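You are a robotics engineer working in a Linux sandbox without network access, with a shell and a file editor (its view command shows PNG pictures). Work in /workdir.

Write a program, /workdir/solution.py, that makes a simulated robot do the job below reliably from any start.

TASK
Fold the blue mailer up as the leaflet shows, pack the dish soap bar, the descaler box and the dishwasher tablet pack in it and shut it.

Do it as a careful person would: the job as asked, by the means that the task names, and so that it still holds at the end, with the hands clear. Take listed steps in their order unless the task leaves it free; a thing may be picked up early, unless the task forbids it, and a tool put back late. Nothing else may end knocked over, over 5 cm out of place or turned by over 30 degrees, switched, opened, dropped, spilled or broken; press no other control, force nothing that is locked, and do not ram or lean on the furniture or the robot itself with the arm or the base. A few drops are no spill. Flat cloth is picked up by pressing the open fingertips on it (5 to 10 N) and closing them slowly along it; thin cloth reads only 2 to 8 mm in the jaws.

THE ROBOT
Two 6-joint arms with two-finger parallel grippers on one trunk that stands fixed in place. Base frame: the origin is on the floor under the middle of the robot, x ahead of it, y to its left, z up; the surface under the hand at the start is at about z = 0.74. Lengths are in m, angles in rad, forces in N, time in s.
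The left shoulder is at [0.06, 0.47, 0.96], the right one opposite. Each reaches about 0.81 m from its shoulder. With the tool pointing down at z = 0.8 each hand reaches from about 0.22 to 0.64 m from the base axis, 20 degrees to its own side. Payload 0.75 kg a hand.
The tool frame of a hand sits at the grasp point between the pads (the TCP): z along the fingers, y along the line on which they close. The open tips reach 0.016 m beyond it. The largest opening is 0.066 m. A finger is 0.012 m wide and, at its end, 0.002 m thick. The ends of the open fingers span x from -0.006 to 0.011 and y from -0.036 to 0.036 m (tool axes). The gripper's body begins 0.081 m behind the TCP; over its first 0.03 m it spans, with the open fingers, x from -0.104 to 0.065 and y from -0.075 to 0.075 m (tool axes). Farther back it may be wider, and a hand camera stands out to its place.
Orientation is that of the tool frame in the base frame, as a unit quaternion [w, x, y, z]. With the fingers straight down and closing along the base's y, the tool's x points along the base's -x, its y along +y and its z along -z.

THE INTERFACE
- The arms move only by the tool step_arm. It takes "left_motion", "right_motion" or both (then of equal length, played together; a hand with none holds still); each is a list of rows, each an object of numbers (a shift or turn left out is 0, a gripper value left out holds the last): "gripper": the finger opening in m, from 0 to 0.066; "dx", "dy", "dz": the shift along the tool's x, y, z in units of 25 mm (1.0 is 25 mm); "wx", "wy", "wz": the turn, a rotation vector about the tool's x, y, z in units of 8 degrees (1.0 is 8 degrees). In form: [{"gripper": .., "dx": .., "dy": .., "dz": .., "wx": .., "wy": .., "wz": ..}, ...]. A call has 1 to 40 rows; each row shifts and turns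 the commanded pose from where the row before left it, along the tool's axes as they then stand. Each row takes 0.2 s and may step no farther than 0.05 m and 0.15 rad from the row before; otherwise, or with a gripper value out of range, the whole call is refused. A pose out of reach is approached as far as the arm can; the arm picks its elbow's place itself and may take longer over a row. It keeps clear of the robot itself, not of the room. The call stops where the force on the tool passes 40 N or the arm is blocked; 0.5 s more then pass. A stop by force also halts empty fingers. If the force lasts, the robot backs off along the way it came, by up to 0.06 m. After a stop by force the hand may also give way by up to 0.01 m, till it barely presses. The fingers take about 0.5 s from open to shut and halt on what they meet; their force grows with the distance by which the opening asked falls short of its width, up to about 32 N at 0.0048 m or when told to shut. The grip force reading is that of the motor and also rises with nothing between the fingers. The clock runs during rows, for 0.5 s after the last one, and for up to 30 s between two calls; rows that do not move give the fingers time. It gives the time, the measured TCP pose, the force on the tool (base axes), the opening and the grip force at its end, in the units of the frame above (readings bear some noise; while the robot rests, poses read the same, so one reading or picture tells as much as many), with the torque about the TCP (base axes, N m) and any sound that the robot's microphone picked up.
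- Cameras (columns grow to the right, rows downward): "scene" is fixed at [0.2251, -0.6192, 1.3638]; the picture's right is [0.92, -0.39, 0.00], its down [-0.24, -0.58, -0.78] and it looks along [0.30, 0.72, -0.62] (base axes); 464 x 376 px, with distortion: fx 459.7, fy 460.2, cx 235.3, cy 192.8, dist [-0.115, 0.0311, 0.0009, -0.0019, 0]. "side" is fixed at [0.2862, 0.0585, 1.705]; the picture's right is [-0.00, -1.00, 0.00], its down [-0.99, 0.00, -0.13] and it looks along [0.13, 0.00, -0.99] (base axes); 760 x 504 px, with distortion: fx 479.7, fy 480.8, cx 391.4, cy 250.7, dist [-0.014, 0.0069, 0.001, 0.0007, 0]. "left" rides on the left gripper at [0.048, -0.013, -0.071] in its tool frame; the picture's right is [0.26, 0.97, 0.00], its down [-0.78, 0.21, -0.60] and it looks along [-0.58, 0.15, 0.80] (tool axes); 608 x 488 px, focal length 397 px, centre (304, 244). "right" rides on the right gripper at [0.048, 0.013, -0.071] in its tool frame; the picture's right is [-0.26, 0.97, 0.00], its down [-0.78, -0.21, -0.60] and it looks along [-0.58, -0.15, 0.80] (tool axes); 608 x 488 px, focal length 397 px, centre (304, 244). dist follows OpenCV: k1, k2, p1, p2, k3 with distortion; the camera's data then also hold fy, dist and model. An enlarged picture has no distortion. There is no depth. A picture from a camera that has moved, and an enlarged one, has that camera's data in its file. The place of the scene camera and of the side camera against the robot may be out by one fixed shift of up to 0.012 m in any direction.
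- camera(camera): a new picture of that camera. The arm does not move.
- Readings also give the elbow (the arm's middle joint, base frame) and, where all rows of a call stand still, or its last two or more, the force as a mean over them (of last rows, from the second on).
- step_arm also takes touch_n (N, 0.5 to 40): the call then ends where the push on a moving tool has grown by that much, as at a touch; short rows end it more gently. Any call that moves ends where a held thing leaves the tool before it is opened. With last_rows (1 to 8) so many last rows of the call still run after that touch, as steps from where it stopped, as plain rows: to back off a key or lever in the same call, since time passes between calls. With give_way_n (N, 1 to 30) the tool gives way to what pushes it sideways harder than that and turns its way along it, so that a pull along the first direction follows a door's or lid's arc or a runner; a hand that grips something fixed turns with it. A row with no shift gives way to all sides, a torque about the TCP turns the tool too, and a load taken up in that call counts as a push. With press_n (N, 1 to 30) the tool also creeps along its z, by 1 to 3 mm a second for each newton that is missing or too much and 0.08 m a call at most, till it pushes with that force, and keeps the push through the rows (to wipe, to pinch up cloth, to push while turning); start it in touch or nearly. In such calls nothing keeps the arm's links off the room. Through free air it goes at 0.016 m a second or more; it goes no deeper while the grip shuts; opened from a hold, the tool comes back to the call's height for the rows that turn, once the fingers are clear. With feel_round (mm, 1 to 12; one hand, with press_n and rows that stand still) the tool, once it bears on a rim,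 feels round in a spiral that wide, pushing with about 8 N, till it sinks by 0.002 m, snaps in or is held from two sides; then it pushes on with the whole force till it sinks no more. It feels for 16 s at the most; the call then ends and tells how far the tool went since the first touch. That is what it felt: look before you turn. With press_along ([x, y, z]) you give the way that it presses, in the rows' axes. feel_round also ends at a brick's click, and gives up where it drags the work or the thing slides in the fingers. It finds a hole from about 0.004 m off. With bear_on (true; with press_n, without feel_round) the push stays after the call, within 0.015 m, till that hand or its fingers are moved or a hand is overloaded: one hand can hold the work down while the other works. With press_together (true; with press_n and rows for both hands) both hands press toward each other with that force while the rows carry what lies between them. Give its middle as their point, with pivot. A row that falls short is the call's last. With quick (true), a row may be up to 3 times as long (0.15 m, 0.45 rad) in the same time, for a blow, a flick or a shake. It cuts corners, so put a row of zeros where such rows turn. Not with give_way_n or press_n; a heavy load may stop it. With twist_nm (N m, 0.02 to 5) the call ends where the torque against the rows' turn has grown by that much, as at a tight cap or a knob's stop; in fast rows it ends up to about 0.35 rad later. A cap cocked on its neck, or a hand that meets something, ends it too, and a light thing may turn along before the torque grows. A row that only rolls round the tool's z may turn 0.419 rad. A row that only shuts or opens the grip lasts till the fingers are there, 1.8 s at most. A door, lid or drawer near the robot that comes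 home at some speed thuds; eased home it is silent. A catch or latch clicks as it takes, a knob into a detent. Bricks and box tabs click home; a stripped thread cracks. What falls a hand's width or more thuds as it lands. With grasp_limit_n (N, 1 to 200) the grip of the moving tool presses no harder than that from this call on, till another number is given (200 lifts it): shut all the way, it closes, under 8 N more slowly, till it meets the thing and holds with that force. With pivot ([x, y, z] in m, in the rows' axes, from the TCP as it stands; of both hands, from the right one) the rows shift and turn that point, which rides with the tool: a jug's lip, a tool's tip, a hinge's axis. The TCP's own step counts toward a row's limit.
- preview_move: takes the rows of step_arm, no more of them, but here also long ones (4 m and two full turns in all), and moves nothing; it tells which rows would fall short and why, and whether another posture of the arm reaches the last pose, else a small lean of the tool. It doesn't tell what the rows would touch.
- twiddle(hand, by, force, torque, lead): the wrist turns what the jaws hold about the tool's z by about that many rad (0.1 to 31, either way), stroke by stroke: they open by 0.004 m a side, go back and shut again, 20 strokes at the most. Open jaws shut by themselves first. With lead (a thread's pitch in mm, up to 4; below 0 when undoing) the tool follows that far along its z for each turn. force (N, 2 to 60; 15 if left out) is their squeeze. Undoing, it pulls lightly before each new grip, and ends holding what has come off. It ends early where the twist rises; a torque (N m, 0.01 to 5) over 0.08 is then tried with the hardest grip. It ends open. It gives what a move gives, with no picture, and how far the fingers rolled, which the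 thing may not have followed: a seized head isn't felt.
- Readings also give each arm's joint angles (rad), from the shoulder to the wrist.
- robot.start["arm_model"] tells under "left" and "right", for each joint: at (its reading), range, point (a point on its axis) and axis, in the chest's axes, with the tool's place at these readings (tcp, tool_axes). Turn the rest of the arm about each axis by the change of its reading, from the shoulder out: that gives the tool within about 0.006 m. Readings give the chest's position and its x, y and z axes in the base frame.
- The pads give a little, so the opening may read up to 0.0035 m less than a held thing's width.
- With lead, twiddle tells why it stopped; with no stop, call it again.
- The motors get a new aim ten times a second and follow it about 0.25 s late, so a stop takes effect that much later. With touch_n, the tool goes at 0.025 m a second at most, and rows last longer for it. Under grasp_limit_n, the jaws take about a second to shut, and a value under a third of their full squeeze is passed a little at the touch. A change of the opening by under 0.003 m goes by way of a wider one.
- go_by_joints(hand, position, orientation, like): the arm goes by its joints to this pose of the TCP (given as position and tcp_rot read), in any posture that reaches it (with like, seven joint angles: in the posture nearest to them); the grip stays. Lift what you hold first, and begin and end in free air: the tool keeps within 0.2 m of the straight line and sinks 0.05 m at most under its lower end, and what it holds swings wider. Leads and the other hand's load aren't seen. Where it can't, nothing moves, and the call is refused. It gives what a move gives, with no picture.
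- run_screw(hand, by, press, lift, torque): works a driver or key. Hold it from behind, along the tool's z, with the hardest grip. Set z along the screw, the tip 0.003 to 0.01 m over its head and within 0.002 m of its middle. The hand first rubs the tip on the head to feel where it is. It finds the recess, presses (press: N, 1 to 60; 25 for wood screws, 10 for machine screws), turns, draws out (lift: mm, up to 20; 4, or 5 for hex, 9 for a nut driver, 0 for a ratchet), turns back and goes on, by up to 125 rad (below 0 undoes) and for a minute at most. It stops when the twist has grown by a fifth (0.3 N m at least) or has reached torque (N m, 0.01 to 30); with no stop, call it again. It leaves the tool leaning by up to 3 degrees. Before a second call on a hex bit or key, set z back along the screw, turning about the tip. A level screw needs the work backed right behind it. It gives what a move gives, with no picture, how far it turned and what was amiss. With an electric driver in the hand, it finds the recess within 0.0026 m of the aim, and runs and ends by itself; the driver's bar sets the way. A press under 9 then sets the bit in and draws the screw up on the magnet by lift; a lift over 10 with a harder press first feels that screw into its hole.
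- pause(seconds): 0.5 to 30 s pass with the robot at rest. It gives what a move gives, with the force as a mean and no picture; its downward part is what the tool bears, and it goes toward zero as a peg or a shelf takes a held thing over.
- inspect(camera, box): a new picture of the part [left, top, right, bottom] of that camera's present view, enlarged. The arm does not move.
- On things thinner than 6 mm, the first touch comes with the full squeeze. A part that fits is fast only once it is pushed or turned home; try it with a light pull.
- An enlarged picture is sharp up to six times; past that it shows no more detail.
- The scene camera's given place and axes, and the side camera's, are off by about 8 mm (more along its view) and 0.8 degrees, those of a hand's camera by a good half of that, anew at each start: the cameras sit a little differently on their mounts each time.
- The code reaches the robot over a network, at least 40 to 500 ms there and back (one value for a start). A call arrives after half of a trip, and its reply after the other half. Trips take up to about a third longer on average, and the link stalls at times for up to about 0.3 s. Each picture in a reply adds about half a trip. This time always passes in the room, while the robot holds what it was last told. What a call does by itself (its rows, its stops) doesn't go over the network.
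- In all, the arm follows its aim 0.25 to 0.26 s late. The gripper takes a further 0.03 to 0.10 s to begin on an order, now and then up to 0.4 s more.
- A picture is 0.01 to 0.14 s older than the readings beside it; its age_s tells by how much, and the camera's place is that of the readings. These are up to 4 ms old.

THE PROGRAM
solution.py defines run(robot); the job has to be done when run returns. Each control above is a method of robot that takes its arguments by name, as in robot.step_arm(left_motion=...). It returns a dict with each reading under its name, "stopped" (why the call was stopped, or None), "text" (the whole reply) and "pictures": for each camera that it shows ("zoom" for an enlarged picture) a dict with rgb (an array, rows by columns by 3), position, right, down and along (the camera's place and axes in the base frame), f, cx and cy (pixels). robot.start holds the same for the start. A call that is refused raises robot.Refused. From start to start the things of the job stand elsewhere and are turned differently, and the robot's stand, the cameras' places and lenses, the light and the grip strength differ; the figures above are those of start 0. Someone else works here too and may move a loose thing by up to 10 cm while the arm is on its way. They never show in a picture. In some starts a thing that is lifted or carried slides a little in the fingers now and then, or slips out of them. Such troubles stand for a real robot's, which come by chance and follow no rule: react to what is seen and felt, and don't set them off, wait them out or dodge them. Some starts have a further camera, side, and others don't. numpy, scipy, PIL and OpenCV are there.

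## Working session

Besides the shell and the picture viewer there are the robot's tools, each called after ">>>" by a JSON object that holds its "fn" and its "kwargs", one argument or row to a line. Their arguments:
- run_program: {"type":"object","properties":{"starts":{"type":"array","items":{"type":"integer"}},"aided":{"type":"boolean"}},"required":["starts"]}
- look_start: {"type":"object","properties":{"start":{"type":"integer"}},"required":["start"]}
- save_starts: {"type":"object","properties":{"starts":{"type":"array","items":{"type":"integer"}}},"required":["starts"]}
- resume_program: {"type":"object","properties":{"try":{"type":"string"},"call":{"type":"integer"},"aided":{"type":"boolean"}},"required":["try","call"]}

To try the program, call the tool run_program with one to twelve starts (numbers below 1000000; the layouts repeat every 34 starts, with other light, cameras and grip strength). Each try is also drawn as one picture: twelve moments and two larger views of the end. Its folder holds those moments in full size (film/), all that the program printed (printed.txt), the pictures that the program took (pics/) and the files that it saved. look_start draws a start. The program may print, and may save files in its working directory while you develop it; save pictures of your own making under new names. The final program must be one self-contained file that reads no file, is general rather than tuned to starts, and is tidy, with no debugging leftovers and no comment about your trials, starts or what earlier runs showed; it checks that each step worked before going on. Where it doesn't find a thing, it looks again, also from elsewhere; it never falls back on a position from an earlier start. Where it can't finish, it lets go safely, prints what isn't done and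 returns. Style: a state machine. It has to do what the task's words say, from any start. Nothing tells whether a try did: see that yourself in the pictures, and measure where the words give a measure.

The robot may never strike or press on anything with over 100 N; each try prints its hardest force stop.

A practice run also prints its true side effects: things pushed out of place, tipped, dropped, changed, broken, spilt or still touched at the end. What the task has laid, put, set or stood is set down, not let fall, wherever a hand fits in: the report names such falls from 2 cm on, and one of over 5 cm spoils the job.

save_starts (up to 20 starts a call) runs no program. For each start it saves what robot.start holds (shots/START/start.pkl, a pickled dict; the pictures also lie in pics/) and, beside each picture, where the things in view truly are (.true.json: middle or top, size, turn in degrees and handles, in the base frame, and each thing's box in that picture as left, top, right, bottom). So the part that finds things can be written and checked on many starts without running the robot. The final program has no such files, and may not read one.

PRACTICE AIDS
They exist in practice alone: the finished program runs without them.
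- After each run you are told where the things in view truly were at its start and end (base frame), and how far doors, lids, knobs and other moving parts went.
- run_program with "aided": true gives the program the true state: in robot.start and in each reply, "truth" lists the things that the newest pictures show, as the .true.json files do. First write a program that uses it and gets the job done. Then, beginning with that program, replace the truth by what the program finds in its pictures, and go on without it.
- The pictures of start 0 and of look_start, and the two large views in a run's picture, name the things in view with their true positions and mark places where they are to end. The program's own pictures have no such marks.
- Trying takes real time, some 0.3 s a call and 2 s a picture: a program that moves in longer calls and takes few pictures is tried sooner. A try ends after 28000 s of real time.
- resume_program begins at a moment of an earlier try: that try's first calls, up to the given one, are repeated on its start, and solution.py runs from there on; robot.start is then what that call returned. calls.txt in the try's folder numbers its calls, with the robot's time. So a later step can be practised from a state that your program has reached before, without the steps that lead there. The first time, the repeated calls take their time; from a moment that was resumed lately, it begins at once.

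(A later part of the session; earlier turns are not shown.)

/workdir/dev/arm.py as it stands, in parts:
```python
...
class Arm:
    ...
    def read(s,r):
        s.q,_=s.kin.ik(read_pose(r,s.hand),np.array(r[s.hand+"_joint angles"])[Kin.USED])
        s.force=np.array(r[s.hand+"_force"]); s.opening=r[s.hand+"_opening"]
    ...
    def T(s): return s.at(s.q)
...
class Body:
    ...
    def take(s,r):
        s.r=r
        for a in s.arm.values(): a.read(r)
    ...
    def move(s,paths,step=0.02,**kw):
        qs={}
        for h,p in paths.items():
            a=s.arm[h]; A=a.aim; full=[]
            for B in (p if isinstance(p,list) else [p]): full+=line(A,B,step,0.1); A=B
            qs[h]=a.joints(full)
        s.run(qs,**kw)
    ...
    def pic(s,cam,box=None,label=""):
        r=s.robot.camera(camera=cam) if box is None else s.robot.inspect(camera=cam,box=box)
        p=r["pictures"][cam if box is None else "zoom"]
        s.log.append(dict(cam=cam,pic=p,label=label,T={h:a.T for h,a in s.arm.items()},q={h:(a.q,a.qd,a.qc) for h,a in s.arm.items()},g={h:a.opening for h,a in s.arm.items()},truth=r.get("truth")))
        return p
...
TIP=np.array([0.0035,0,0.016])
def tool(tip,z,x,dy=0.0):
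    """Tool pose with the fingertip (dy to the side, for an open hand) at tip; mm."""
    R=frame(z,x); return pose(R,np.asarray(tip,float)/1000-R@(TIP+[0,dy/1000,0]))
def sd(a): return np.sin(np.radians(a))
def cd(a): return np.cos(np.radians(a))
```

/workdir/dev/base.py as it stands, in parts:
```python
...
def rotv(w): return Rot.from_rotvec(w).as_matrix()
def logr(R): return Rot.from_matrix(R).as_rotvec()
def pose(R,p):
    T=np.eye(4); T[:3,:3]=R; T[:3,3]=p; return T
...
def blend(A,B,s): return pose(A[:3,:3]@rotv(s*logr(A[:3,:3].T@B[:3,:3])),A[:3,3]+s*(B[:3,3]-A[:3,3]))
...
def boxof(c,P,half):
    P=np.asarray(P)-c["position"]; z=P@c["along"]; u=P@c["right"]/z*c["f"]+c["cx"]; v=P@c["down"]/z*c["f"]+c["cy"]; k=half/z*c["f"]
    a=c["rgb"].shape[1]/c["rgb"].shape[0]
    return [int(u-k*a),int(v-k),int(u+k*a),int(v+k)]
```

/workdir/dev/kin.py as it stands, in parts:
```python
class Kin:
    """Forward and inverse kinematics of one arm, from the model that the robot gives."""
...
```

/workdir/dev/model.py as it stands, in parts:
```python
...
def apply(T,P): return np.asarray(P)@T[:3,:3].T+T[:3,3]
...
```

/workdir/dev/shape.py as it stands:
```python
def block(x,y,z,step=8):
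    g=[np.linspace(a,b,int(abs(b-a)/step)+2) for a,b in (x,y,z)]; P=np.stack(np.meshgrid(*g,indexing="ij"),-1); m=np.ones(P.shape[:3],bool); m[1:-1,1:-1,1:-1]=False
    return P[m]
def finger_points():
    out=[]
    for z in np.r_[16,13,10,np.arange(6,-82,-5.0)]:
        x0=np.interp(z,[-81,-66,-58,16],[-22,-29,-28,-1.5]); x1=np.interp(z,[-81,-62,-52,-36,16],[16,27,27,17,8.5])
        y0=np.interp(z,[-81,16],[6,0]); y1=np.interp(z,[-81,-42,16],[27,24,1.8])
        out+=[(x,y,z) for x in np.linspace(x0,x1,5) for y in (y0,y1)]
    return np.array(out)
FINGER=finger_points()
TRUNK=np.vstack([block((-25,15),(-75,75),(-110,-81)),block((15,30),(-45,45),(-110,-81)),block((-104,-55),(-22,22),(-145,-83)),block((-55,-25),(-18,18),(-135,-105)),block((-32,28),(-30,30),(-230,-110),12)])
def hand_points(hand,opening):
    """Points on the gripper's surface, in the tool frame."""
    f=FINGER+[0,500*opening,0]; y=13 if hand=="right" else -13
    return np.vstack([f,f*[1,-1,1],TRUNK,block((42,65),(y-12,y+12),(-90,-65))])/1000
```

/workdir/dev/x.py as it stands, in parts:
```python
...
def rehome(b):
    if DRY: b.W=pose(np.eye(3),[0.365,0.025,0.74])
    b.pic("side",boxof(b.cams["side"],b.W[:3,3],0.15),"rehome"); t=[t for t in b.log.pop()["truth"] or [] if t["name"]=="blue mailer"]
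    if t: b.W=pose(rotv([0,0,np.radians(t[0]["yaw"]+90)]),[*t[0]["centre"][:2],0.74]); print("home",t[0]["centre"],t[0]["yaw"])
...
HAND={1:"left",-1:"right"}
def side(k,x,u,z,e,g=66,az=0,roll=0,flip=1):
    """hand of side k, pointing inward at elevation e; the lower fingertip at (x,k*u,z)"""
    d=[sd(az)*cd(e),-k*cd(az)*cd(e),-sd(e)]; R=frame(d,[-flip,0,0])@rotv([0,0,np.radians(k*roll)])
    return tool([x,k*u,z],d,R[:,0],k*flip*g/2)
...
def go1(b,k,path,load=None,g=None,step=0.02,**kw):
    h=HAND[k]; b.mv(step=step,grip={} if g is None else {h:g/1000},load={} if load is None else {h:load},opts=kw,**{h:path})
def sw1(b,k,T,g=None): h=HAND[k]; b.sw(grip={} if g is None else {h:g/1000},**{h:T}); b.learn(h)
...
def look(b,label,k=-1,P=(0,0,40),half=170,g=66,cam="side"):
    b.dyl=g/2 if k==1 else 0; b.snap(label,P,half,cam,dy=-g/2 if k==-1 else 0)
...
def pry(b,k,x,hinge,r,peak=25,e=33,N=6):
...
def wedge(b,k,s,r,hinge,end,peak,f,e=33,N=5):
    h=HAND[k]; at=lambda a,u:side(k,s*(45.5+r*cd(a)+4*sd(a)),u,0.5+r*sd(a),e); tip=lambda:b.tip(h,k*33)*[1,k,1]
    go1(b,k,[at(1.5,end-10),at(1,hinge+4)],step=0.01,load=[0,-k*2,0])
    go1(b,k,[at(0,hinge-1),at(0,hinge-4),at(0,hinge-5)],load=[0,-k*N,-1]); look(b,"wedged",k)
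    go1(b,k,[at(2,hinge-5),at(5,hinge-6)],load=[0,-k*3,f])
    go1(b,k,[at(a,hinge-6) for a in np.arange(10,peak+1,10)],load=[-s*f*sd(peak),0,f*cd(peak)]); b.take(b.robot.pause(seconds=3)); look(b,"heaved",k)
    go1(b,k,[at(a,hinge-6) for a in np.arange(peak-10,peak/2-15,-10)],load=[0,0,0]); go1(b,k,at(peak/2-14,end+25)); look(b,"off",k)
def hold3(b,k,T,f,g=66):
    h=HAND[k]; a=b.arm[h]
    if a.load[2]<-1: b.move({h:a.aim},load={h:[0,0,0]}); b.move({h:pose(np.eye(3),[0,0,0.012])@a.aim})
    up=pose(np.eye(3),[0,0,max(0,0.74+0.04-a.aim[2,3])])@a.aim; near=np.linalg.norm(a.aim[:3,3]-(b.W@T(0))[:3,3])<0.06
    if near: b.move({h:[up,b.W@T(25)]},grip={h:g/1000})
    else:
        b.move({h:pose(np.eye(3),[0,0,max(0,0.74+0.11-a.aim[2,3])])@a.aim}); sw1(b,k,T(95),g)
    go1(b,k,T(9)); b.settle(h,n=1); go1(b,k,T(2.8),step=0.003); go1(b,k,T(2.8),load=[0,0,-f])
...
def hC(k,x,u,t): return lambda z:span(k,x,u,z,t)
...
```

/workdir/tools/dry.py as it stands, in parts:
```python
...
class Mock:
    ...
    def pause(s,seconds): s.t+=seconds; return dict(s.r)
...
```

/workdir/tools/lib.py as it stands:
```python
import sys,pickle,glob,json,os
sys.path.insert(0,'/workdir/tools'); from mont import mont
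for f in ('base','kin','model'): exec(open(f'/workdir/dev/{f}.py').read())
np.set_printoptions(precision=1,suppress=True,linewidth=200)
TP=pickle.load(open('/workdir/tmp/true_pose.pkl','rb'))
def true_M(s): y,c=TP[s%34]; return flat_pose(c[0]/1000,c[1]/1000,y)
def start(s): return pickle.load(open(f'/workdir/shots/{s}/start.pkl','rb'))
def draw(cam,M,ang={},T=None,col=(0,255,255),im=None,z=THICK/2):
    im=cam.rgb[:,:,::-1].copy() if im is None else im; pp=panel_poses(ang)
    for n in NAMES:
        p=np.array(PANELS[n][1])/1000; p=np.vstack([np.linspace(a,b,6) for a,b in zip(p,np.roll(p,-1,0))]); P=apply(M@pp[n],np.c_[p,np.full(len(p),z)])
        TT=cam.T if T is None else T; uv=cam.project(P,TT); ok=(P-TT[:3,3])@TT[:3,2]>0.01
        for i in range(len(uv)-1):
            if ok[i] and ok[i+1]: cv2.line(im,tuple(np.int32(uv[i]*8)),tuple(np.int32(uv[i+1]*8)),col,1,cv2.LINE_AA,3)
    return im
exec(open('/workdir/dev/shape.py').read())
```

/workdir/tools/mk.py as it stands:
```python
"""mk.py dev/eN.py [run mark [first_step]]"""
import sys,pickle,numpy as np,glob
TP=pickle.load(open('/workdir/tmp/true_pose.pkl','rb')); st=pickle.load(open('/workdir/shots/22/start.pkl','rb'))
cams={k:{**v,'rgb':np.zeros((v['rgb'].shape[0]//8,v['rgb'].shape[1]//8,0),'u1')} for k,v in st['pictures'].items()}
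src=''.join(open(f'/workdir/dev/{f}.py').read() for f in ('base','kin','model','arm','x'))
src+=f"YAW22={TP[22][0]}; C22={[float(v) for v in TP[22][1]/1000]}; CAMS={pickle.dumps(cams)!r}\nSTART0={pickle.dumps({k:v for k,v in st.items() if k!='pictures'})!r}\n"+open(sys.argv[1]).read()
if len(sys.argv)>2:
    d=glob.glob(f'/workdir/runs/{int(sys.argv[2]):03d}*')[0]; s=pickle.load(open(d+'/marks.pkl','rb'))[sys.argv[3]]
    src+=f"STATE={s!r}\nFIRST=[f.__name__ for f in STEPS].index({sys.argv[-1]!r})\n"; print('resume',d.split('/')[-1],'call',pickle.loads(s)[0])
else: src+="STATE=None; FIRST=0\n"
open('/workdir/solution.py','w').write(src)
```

```bash
cd /workdir
cat >> dev/x.py <<'E'
def push_front(b,k,a0,a1,t=15,wait=4):
    h=HAND[k]; r=53
    def at(a,up=0): d=2+4*sd(a); return tool([-(45.5+r*cd(a)+d*sd(a)),0,1.4+r*sd(a)-d*cd(a)+up],[sd(t),0,-cd(t)],[-1,0,0])
    b.move({h:pose(np.eye(3),[0,0,0.08])@b.arm[h].aim}); sw1(b,k,at(a0-25,70),66); go1(b,k,at(a0-25))
    go1(b,k,[at(a) for a in np.arange(a0-15,91,10)],load=[3,0,0]); look(b,"mid",k,g=0)
    go1(b,k,[at(a) for a in np.linspace(100,a1,5)],load=[3*sd(a1),0,3*cd(a1)-1]); b.take(b.robot.pause(seconds=wait)); look(b,"peak",k,g=0)
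    go1(b,k,[at(a) for a in np.arange(a1-10,55,-10)],load=[0,0,0],step=0.03); go1(b,k,at(60,70)); look(b,"off",k,g=0)
def angle(b,name,P=(0,0,30)):
    for cam in ("side","scene"):
        b.pic(cam,boxof(b.cams[cam],apply(b.W,np.array(P)/1000),0.15)); T=b.log.pop()["truth"] or []
        t=[t["now"] for t in T if t["name"]=="blue mailer "+name]
        if t: return t[0]
def roll_back(b,k,a0,a1,r=180,wait=4):
    h=HAND[k]
    def at(a,u=50,be=8):
        rad=np.array([cd(a),0,sd(a)]); return tool(np.array([45.5,k*u,1.4])+r*rad,np.array([0,-k*cd(be),0])-sd(be)*rad,-rad)
    b.move({h:pose(np.eye(3),[0,k*0.03,0.09])@b.arm[h].aim}); sw1(b,k,at(a0+4,165),66); go1(b,k,at(a0+2)); go1(b,k,[at(a0+2)]*2,g=0); look(b,"gripped",k,g=0); print(b.arm[h].opening)
    go1(b,k,[at(a) for a in np.linspace(a0+6,90,10)],step=0.03); look(b,"mid",k,g=0)
    go1(b,k,[at(a) for a in np.linspace(96,a1,9)],step=0.03); b.take(b.robot.pause(seconds=wait)); look(b,"peak",k,g=0)
    go1(b,k,[at(a) for a in np.linspace(a1-6,84,10)],step=0.03); go1(b,k,[at(84)]*2,g=66); go1(b,k,at(84,165)); look(b,"off",k,g=0)
E
cat > dev/e11.py <<'E'
def front1(b):
    sw1(b,-1,side(-1,-72,135,60,33),66); hold3(b,1,hC(1,12,5,28),19); pry(b,-1,-72,79.9,41); wedge(b,-1,-1,50,79.9,121,80,3)
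def front2(b):
    hold3(b,1,hC(1,150,10,30),16); rehome(b); push_front(b,-1,45,138)
def back1(b):
    go1(b,-1,side(-1,-60,170,110,60)); go1(b,-1,side(-1,72,150,40,33)); hold3(b,1,hC(1,4,5,28),19,50); rehome(b); pry(b,-1,72,79.9,41); wedge(b,-1,1,50,79.9,121,60,3)
def back2(b):
    hold3(b,1,hC(1,0,175,28),20); rehome(b); roll_back(b,-1,angle(b,"back wall") or 30,146)
STEPS=[front1,front2,back1,back2]
E
python3 tools/mk.py dev/e11.py 21 hold front1 && python3 tools/dry.py
```

```text
resume 021_start22 call 19
ERR right out of reach [ 0.6 -0.1  0.8] [ 18.  69.  53.  92.  77. -60.]
dry ok 64 calls 102 s  call 28 ['front2:424', 'push_front:402'] gap 9000 plate 11 low 3
  call 29 ['front2:424', 'push_front:402'] gap 9000 plate 8 low 3
```

```bash
cd /workdir; sed -i 's/def roll_back(b,k,a0,a1,r=180,wait=4)/def roll_back(b,k,a0,a1,r=172,wait=4)/; s/def at(a,u=50,be=8)/def at(a,u=52,be=0)/; s/def push_front(b,k,a0,a1,t=15/def push_front(b,k,a0,a1,t=8/' dev/x.py; python3 tools/mk.py dev/e11.py 21 hold front1 && python3 tools/dry.py; python3 -c "
exec(open('/workdir/tools/lib.py').read()); print(np.degrees(Kin(start(22),'right').range).T)"
```

```text
resume 021_start22 call 19
ERR right out of reach [ 0.6 -0.   0.8] [ 25.  70.  55. 104.  69. -65.]
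dry ok 64 calls 102 s
[[-175. -104.    2. -175. -105. -175.]
 [ 175.   70.  178.  175.  126.  175.]]
```

```bash
cd /workdir; cat >> dev/x.py <<'E'
def shift(b,k,T,x,y,yaw,f):
    """with the hand holding lightly at T, drag the blank to a new pose and press"""
    h=HAND[k]; W=pose(rotv([0,0,np.radians(yaw)]),[x,y,0.74]); n=int(max(abs(np.degrees(logr(W[:3,:3].T@b.W[:3,:3])[2]))/3,np.linalg.norm(W[:3,3]-b.W[:3,3])/0.015))+1
    b.move({h:[blend(b.W,W,(i+1)/n)@T(2.8) for i in range(n)]}); b.W=W; go1(b,k,T(2.8),load=[0,0,-f])
E
sed -i 's/hold3(b,1,hC(1,0,175,28),20); rehome(b); roll/hold3(b,1,hC(1,0,175,28),6); shift(b,1,hC(1,0,175,28),0.36,0.0,-14,20); rehome(b); roll/' dev/e11.py
sed -i 's/if DRY: b.W=pose(np.eye(3),\[0.365,0.025,0.74\])/if DRY and b.W[0,3]<0.33: b.W=pose(np.eye(3),[0.365,0.025,0.74])/' dev/x.py
python3 tools/mk.py dev/e11.py 21 hold front1 && python3 tools/dry.py
```

```text
resume 021_start22 call 19
ERR right out of reach [ 0.4 -0.1  0.9] [  41.   30.  127.  142.   71. -174.]
dry ok 69 calls 112 s
```

```bash
cd /workdir; sed -i 's/-sd(be)\*rad,-rad)/-sd(be)*rad,rad)/' dev/x.py
python3 tools/mk.py dev/e11.py 21 hold front1 && python3 tools/dry.py
```

```text
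resume 021_start22 call 19

dry ok 73 calls 130 s  call 70 ['back2:432', 'roll_back:417'] gap 9000 plate -9 low 3
  call 71 ['back2:432', 'roll_back:418'] gap 9000 plate -0 low 3
```

```bash
cd /workdir; sed -i 's/0.36,0.0,-14,20/0.378,0.0,-8,20/' dev/e11.py
python3 tools/mk.py dev/e11.py 21 hold front1 && python3 tools/dry.py
```

```text
resume 021_start22 call 19

dry ok 73 calls 130 s
```

>>> {"fn": "resume_program", "kwargs": {
  "try": "021_start22",
  "call": 19,
  "aided": true
}}

```text
start 22: the program ran to its end; ended at 146 s after 98 calls; force stops 0; side effects: parcel left inner is still touched; picture: runs/029_start22/film.png
truly, at the start (base frame, m): blue mailer middle [0.305, 0.025, 0.741], turned -91.0 degrees; dish soap bar middle [0.287, 0.337, 0.749], turned -31.0 degrees; blue mailer inside top [0.309, 0.025, 0.743], turned -91.0 degrees; descaler box middle [0.521, 0.192, 0.748], turned -110.0 degrees; dishwasher tablet pack middle [0.476, -0.189, 0.748], turned -54.0 degrees; vent tube middle [0.442, 0.425, 0.8], turned -90.0 degrees; vent tube middle [0.372, 0.425, 0.8], turned -90.0 degrees; vent tube middle [0.512, 0.425, 0.8], turned -90.0 degrees; blue mailer right wall top middle [0.303, -0.125, 0.741], turned to -0.0 degrees (shut 90.0, open 0.0); blue mailer right outer wall middle [0.304, -0.09, 0.741], turned to -0.0 degrees (shut 90.0, open 0.0); blue mailer right back ear middle [0.379, -0.075, 0.741], turned to 0.0 degrees (shut 90.0, open 0.0); blue mailer right inner wall middle [0.303, -0.159, 0.741], turned to -0.0 degrees (shut 90.0, open 0.0); blue mailer right front ear middle [0.229, -0.074, 0.741], turned to -0.0 degrees (shut 90.0, open 0.0); blue mailer right lid wing middle [0.456, -0.071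, 0.741], turned to 0.0 degrees (shut 90.0, open 0.0); blue mailer back wall middle [0.382, 0.024, 0.741], turned to -0.0 degrees (shut 90.0, open 0.0); blue mailer front wall middle [0.228, 0.026, 0.741], turned to 0.0 degrees (shut 90.0, open 0.0)
truly, at the end (base frame, m): blue mailer middle [0.367, 0.009, 0.742], turned -97.0 degrees; dish soap bar middle [0.287, 0.337, 0.749], turned -31.0 degrees; blue mailer inside top [0.371, 0.009, 0.743], turned -97.0 degrees; descaler box middle [0.519, 0.207, 0.748], turned -109.0 degrees; dishwasher tablet pack middle [0.258, -0.302, 0.748], turned 0.0 degrees; blue mailer left inner wall middle [0.387, 0.192, 0.741], turned to 0.8 degrees (shut 90.0, open 0.0); blue mailer left wall top middle [0.384, 0.158, 0.741], turned to -0.7 degrees (shut 90.0, open 0.0); blue mailer left outer wall middle [0.38, 0.124, 0.742], turned to -0.1 degrees (shut 90.0, open 0.0); blue mailer left front ear middle [0.326, 0.114, 0.771], turned to -1.1 degrees (shut 90.0, open 0.0); blue mailer left back ear middle [0.453, 0.1, 0.742], turned to 0.3 degrees (shut 90.0, open 0.0); blue mailer right back ear middle [0.43, -0.095, 0.752], turned to 32.9 degrees (shut 90.0, open 0.0); blue mailer right lid wing middle [0.506, -0.102, 0.742], turned to 0.2 degrees (shut 90.0, open 0.0); blue mailer left lid wing middle [0.528, 0.086, 0.742], turned to 0.1 degrees (shut 90.0, open 0.0); blue mailer right wall top middle [0.35, -0.14, 0.742], turned to 0.6 degrees (shut 90.0, open 0.0); blue mailer right outer wall middle [0.353, -0.105, 0.742], turned to 0.0 degrees (shut 90.0, open 0.0); blue mailer right inner wall middle [0.346, -0.173, 0.742], turned to 0.8 degrees (shut 90.0, open 0.0)
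truly, parts that move: blue mailer right wall top turns from 90 (shut) to 0 (open) degrees: -0 at the start, -0 to 0.8 on the way, 0.6 at the end; blue mailer right outer wall turns from 90 (shut) to 0 (open) degrees: -0 at the start, -0.3 to 0.2 on the way, 0 at the end; blue mailer right back ear turns from 90 (shut) to 0 (open) degrees: 0 at the start, 0 to 44.8 on the way, 32.9 at the end; blue mailer right inner wall turns from 90 (shut) to 0 (open) degrees: -0 at the start, -0 to 1 on the way, 0.8 at the end; blue mailer right front ear turns from 90 (shut) to 0 (open) degrees: -0 at the start, -3.6 to 28.9 on the way, 3.5 at the end; blue mailer right lid wing turns from 90 (shut) to 0 (open) degrees: 0 at the start, 0 to 0.2 on the way, 0.2 at the end; blue mailer back wall turns from 90 (shut) to 0 (open) degrees: -0 at the start, -0.2 to 3.1 on the way, -0.1 at the end; blue mailer front wall turns from 90 (shut) to 0 (open) degrees: 0 at the start, 0 to 137.9 on the way, 78.9 at the end
pried L 14 5 6 / -0 -4 20 R -72 -115 18 / 1 -4 -3 | M[0 1 1] y-1 t0 Rfront ear=24
  push [-70.8 119.4   0.4] [-0.1 -9.1  7.4] top [-72.1 114.9  17.9] [ 0.6 -3.5 -2.6] probe [-73.5 113.3   1.6] [-1.  -2.9  1.6]
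wedged L 14 5 6 / -0 -3 21 R -96 -75 0 / -3 -11 9 | M[0 1 1] y-1 t0 Rfront ear=28 front=6
heaved L 14 6 6 / 1 -3 20 R -54 -78 45 / -5 -3 -3 | M[0 2 1] y-1 t0 Rfront ear=22 front=88
off L 15 6 6 / 0 -2 21 R -91 -144 22 / 2 2 -2 | M[0 2 1] y-1 t0 Rfront ear=14 front=48
home [0.362, 0.027, 0.742] -91.0
mid L 146 3 6 / 1 -4 19 R -39 -4 56 / -5 -5 1 | M[0 0 5] y-1 t4 Rfront ear=13 back=3 front=102
peak L 146 3 6 / 1 -5 19 R -13 -1 38 / -7 -6 3 | Lfront ear=-4 M[0 0 3] y-1 t2 Rfront ear=-4 back=2 front=138
off L 146 3 6 / 1 -4 19 R -79 0 114 / -0 0 -2 | M[0 0 2] y-1 t0 Rfront ear=3 front=79
home [0.362, 0.027, 0.741] -91.0
pried L 5 5 5 / 0 -5 19 R 63 -107 18 / -0 -0 -2 | M[0 1 1] y0 t0 Rfront ear=3 front=79
  push [ 72.3 120.3   0.7] [ 0.1 -6.1  3.4] top [ 62.6 106.7  18.2] [-0.3 -0.2 -1.7] probe [ 72.3 118.5   0.8] [-6.7 -8.9  4.7]
pried L 5 6 6 / 0 -2 20 R 71 -115 15 / 1 -4 -1 | M[0 2 1] y0 t0 Rback ear=19 Rfront ear=4 front=79
  push [ 71.  118.7   0.5] [ -2.  -11.3   9.7] top [ 70.6 115.3  14.6] [ 0.8 -4.5 -1.4] probe [ 72.8 117.5   0.8] [-6.  -8.3  7.1]
wedged L 8 9 5 / -0 -0 22 R 94 -72 1 / -5 -12 6 | M[3 6 1] y3 t0 Rback ear=28 Rfront ear=4 front=79
heaved L 7 9 6 / -1 -0 22 R 64 -66 45 / 3 2 -2 | M[2 6 1] y3 t0 Rback ear=44 Rfront ear=4 front=79
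off L 7 9 6 / -1 1 21 R 96 -147 14 / 3 2 -2 | M[2 6 1] y3 t0 Rback ear=33 Rfront ear=4 front=79
home [0.367, 0.009, 0.742] -97.0
ERR right cannot reach [ 0.6 -0.2  0.8] [  9.  72.  73. 103.  80. 125.]
marks {'front1': 19, 'front2': 45, 'back1': 65, 'back2': 104}
```

```bash
cd /workdir; cat >> dev/x.py <<'E'
def err(b,h): a=b.arm[h]; return (b.W[:3,:3].T@(apply(a.T,TIP)-apply(a.aim,TIP)))*1000
E
cat > dev/e12.py <<'E'
def test(b):
    k=-1; h="right"; a=b.arm[h]; sw1(b,-1,side(-1,72,135,60,33),66); a.trim*=0
    for x in (72,-72):
      for rep in range(2):
        go1(b,k,[side(k,x,126,32,33),side(k,x,140,28,33),side(k,x,134,22,33)]); E=[err(b,h)]; Q=[a.q-a.qd]
        for u in (131,128,125,122,119,113,107,95,83):
            go1(b,k,side(k,x,u,22,33),step=0.004); E.append(err(b,h)); Q.append(a.q-a.qd)
        print(x,*np.array(E).T,sep="\n")
        if rep==0: print(np.round(np.degrees(Q).T*10).astype(int),a.side)
STEPS=[test]
E
python3 tools/mk.py dev/e12.py 21 hold test && python3 tools/dry.py
```

```text
resume 021_start22 call 19

dry ok 41 calls 44 s
```

>>> {"fn": "resume_program", "kwargs": {
  "try": "021_start22",
  "call": 19
}}

```text
start 22: the program ran to its end; ended at 73 s after 41 calls; force stops 0; side effects: none; picture: runs/030_start22/film.png
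truly, at the start (base frame, m): blue mailer middle [0.305, 0.025, 0.741], turned -91.0 degrees; dish soap bar middle [0.287, 0.337, 0.749], turned -31.0 degrees; blue mailer inside top [0.309, 0.025, 0.743], turned -91.0 degrees; descaler box middle [0.521, 0.192, 0.748], turned -110.0 degrees; dishwasher tablet pack middle [0.476, -0.189, 0.748], turned -54.0 degrees; vent tube middle [0.442, 0.425, 0.8], turned -90.0 degrees; vent tube middle [0.372, 0.425, 0.8], turned -90.0 degrees; vent tube middle [0.512, 0.425, 0.8], turned -90.0 degrees; blue mailer right wall top middle [0.303, -0.125, 0.741], turned to -0.0 degrees (shut 90.0, open 0.0); blue mailer right outer wall middle [0.304, -0.09, 0.741], turned to -0.0 degrees (shut 90.0, open 0.0); blue mailer right back ear middle [0.379, -0.075, 0.741], turned to 0.0 degrees (shut 90.0, open 0.0); blue mailer right inner wall middle [0.303, -0.159, 0.741], turned to -0.0 degrees (shut 90.0, open 0.0); blue mailer right front ear middle [0.229, -0.074, 0.741], turned to -0.0 degrees (shut 90.0, open 0.0); blue mailer right lid wing middle [0.456, -0.071, 0.741], turned to 0.0 degrees (shut 90.0, open 0.0); blue mailer back wall middle [0.382, 0.024, 0.741], turned to -0.0 degrees (shut 90.0, open 0.0); blue mailer front wall middle [0.228, 0.026, 0.741], turned to 0.0 degrees (shut 90.0, open 0.0)
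truly, at the end (base frame, m): blue mailer middle [0.361, 0.025, 0.742], turned -91.0 degrees; dish soap bar middle [0.287, 0.337, 0.749], turned -31.0 degrees; blue mailer inside top [0.365, 0.025, 0.743], turned -91.0 degrees; descaler box middle [0.521, 0.192, 0.748], turned -110.0 degrees; dishwasher tablet pack middle [0.258, -0.302, 0.748], turned 0.0 degrees; blue mailer right front ear middle [0.284, -0.073, 0.742], turned to 0.3 degrees (shut 90.0, open 0.0); blue mailer right outer wall middle [0.359, -0.09, 0.742], turned to -0.0 degrees (shut 90.0, open 0.0); blue mailer front wall middle [0.284, 0.027, 0.742], turned to 0.3 degrees (shut 90.0, open 0.0); blue mailer right wall top middle [0.359, -0.124, 0.742], turned to 0.7 degrees (shut 90.0, open 0.0); blue mailer right inner wall middle [0.359, -0.158, 0.742], turned to 0.0 degrees (shut 90.0, open 0.0); blue mailer right back ear middle [0.435, -0.075, 0.742], turned to 0.1 degrees (shut 90.0, open 0.0); blue mailer left inner wall middle [0.363, 0.209, 0.742], turned to -0.0 degrees (shut 90.0, open 0.0); blue mailer back wall middle [0.438, 0.024, 0.742], turned to 0.0 degrees (shut 90.0, open 0.0); blue mailer left wall top middle [0.363, 0.175, 0.742], turned to 0.7 degrees (shut 90.0, open 0.0); blue mailer left front ear middle [0.287, 0.126, 0.742], turned to 0.0 degrees (shut 90.0, open 0.0); blue mailer left outer wall middle [0.363, 0.14, 0.742], turned to -0.0 degrees (shut 90.0, open 0.0)
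truly, parts that move: blue mailer right wall top turns from 90 (shut) to 0 (open) degrees: -0 at the start, -0 to 0.7 on the way, 0.7 at the end; blue mailer right outer wall turns from 90 (shut) to 0 (open) degrees: -0 at the start, -0 to -0 on the way, -0 at the end; blue mailer right back ear turns from 90 (shut) to 0 (open) degrees: 0 at the start, 0 to 0.1 on the way, 0.1 at the end; blue mailer right inner wall turns from 90 (shut) to 0 (open) degrees: -0 at the start, -0 to -0 on the way, 0 at the end; blue mailer right front ear turns from 90 (shut) to 0 (open) degrees: -0 at the start, -0 to 0.3 on the way, 0.3 at the end; blue mailer right lid wing turns from 90 (shut) to 0 (open) degrees: 0 at the start, 0 to 0.1 on the way, 0.1 at the end; blue mailer back wall turns from 90 (shut) to 0 (open) degrees: -0 at the start, -0 to -0 on the way, 0 at the end; blue mailer front wall turns from 90 (shut) to 0 (open) degrees: 0 at the start, 0 to 0.3 on the way, 0.3 at the end
72
[0.5 1.4 1.6 0.5 1.  1.1 1.3 1.  1.  2.1]
[-0.6 -0.6 -1.1 -0.7 -1.5 -1.  -1.  -1.  -1.4 -1.6]
[-1.9 -2.4 -1.6 -2.  -2.2 -1.1 -0.7 -0.  -1.7 -0.4]
[[-1 -1 -2 -1 -1 -1 -1 -1 -1 -3]
 [ 3  4  2  2  2  1  1  0  1  1]
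 [-1 -2 -1 -1  0  0 -1  0 -1 -2]
 [ 1  1  1 -2  0  1  0 -1 -5 -3]
 [ 0 -1 -1 -1 -2 -1 -1 -1 -2  0]
 [-1 -2  0  1  0  0  1  2  5  4]] [ 1.   1.  -1.   0.1 -1.   1. ]
72
[0.6 0.5 0.9 1.4 1.  1.1 1.6 1.8 1.6 1.9]
[-1.4 -1.1 -0.6 -1.3 -1.9 -1.8 -1.3 -1.7 -1.5 -0.9]
[-0.7 -1.1  0.3  0.3 -1.  -1.3 -0.9 -1.2 -2.2 -1.4]
-72
[ 0.8  0.1  0.1 -0.7  0.   0.3  0.7  1.7  1.   0.6]
[-2.2 -2.  -2.  -2.  -2.8 -2.8 -2.7 -2.1 -1.5 -2.2]
[-1.5 -2.  -1.8 -2.2 -1.5 -1.9 -1.3 -2.5 -1.8 -1.5]
[[ -3  -1  -1  -1  -3  -3  -4  -4  -3  -3]
 [  1   1   0   0  -1   0  -1   3   2   0]
 [  2   2   1   1   2   1   0  -2  -1   1]
 [  0  -1  -4  -4  -8  -8 -10  -8  -5  -6]
 [  0  -3  -4  -4  -4  -4  -4  -2  -1  -1]
 [  0   6  10   8  10  10  12  10   5   5]] [ 1.  1. -1.  1. -1.  1.]
-72
[-0.1 -0.5 -0.2 -0.4  0.3 -0.3 -0.3  0.8 -0.   1.4]
[-1.9 -1.3 -1.7 -1.6 -2.3 -3.  -2.1 -2.4 -3.1 -2.4]
[-0.1 -1.1 -1.1 -2.2 -2.3 -1.7 -1.4 -1.  -1.  -1.5]
marks {'test': 19, 'end': 60}
```

```bash
cd /workdir; ls; ls dev tools runs; wc -l dev/*.py tools/*.py
```

```text
dev
pics
runs
shots
solution.py
start0
tmp
tools
dev:
arm.py
base.py
e1.py
e10.py
e11.py
e12.py
e2.py
e3.py
e4.py
e5.py
e6.py
e7.py
e8.py
e9.py
kin.py
model.py
shape.py
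x.py

runs:
003_start0
004_start22
005_start22
006_start12
006_start22
007_start22
008_start22
009_start22
010_start22
011_start22
012_start22
013_start22
014_start22
015_start22
016_start22
017_start22
018_start22
019_start22
020_start12
020_start22
021_start22
022_start22
023_start22
024_start22
025_start22
026_start22
027_start22
028_start22
029_start22
030_start22

tools:
des.py
dry.py
geo.py
lib.py
mk.py
mont.py
ov.py
plot.py
show.py
  115 dev/arm.py
   47 dev/base.py
   15 dev/e1.py
   17 dev/e10.py
    9 dev/e11.py
   10 dev/e12.py
    9 dev/e2.py
   11 dev/e3.py
   20 dev/e4.py
   17 dev/e5.py
   20 dev/e6.py
   19 dev/e7.py
   22 dev/e8.py
   20 dev/e9.py
   27 dev/kin.py
   83 dev/model.py
   16 dev/shape.py
  151 dev/x.py
   27 tools/des.py
   43 tools/dry.py
   21 tools/geo.py
   16 tools/lib.py
   11 tools/mk.py
   14 tools/mont.py
   16 tools/ov.py
    9 tools/plot.py
    8 tools/show.py
  793 total
```

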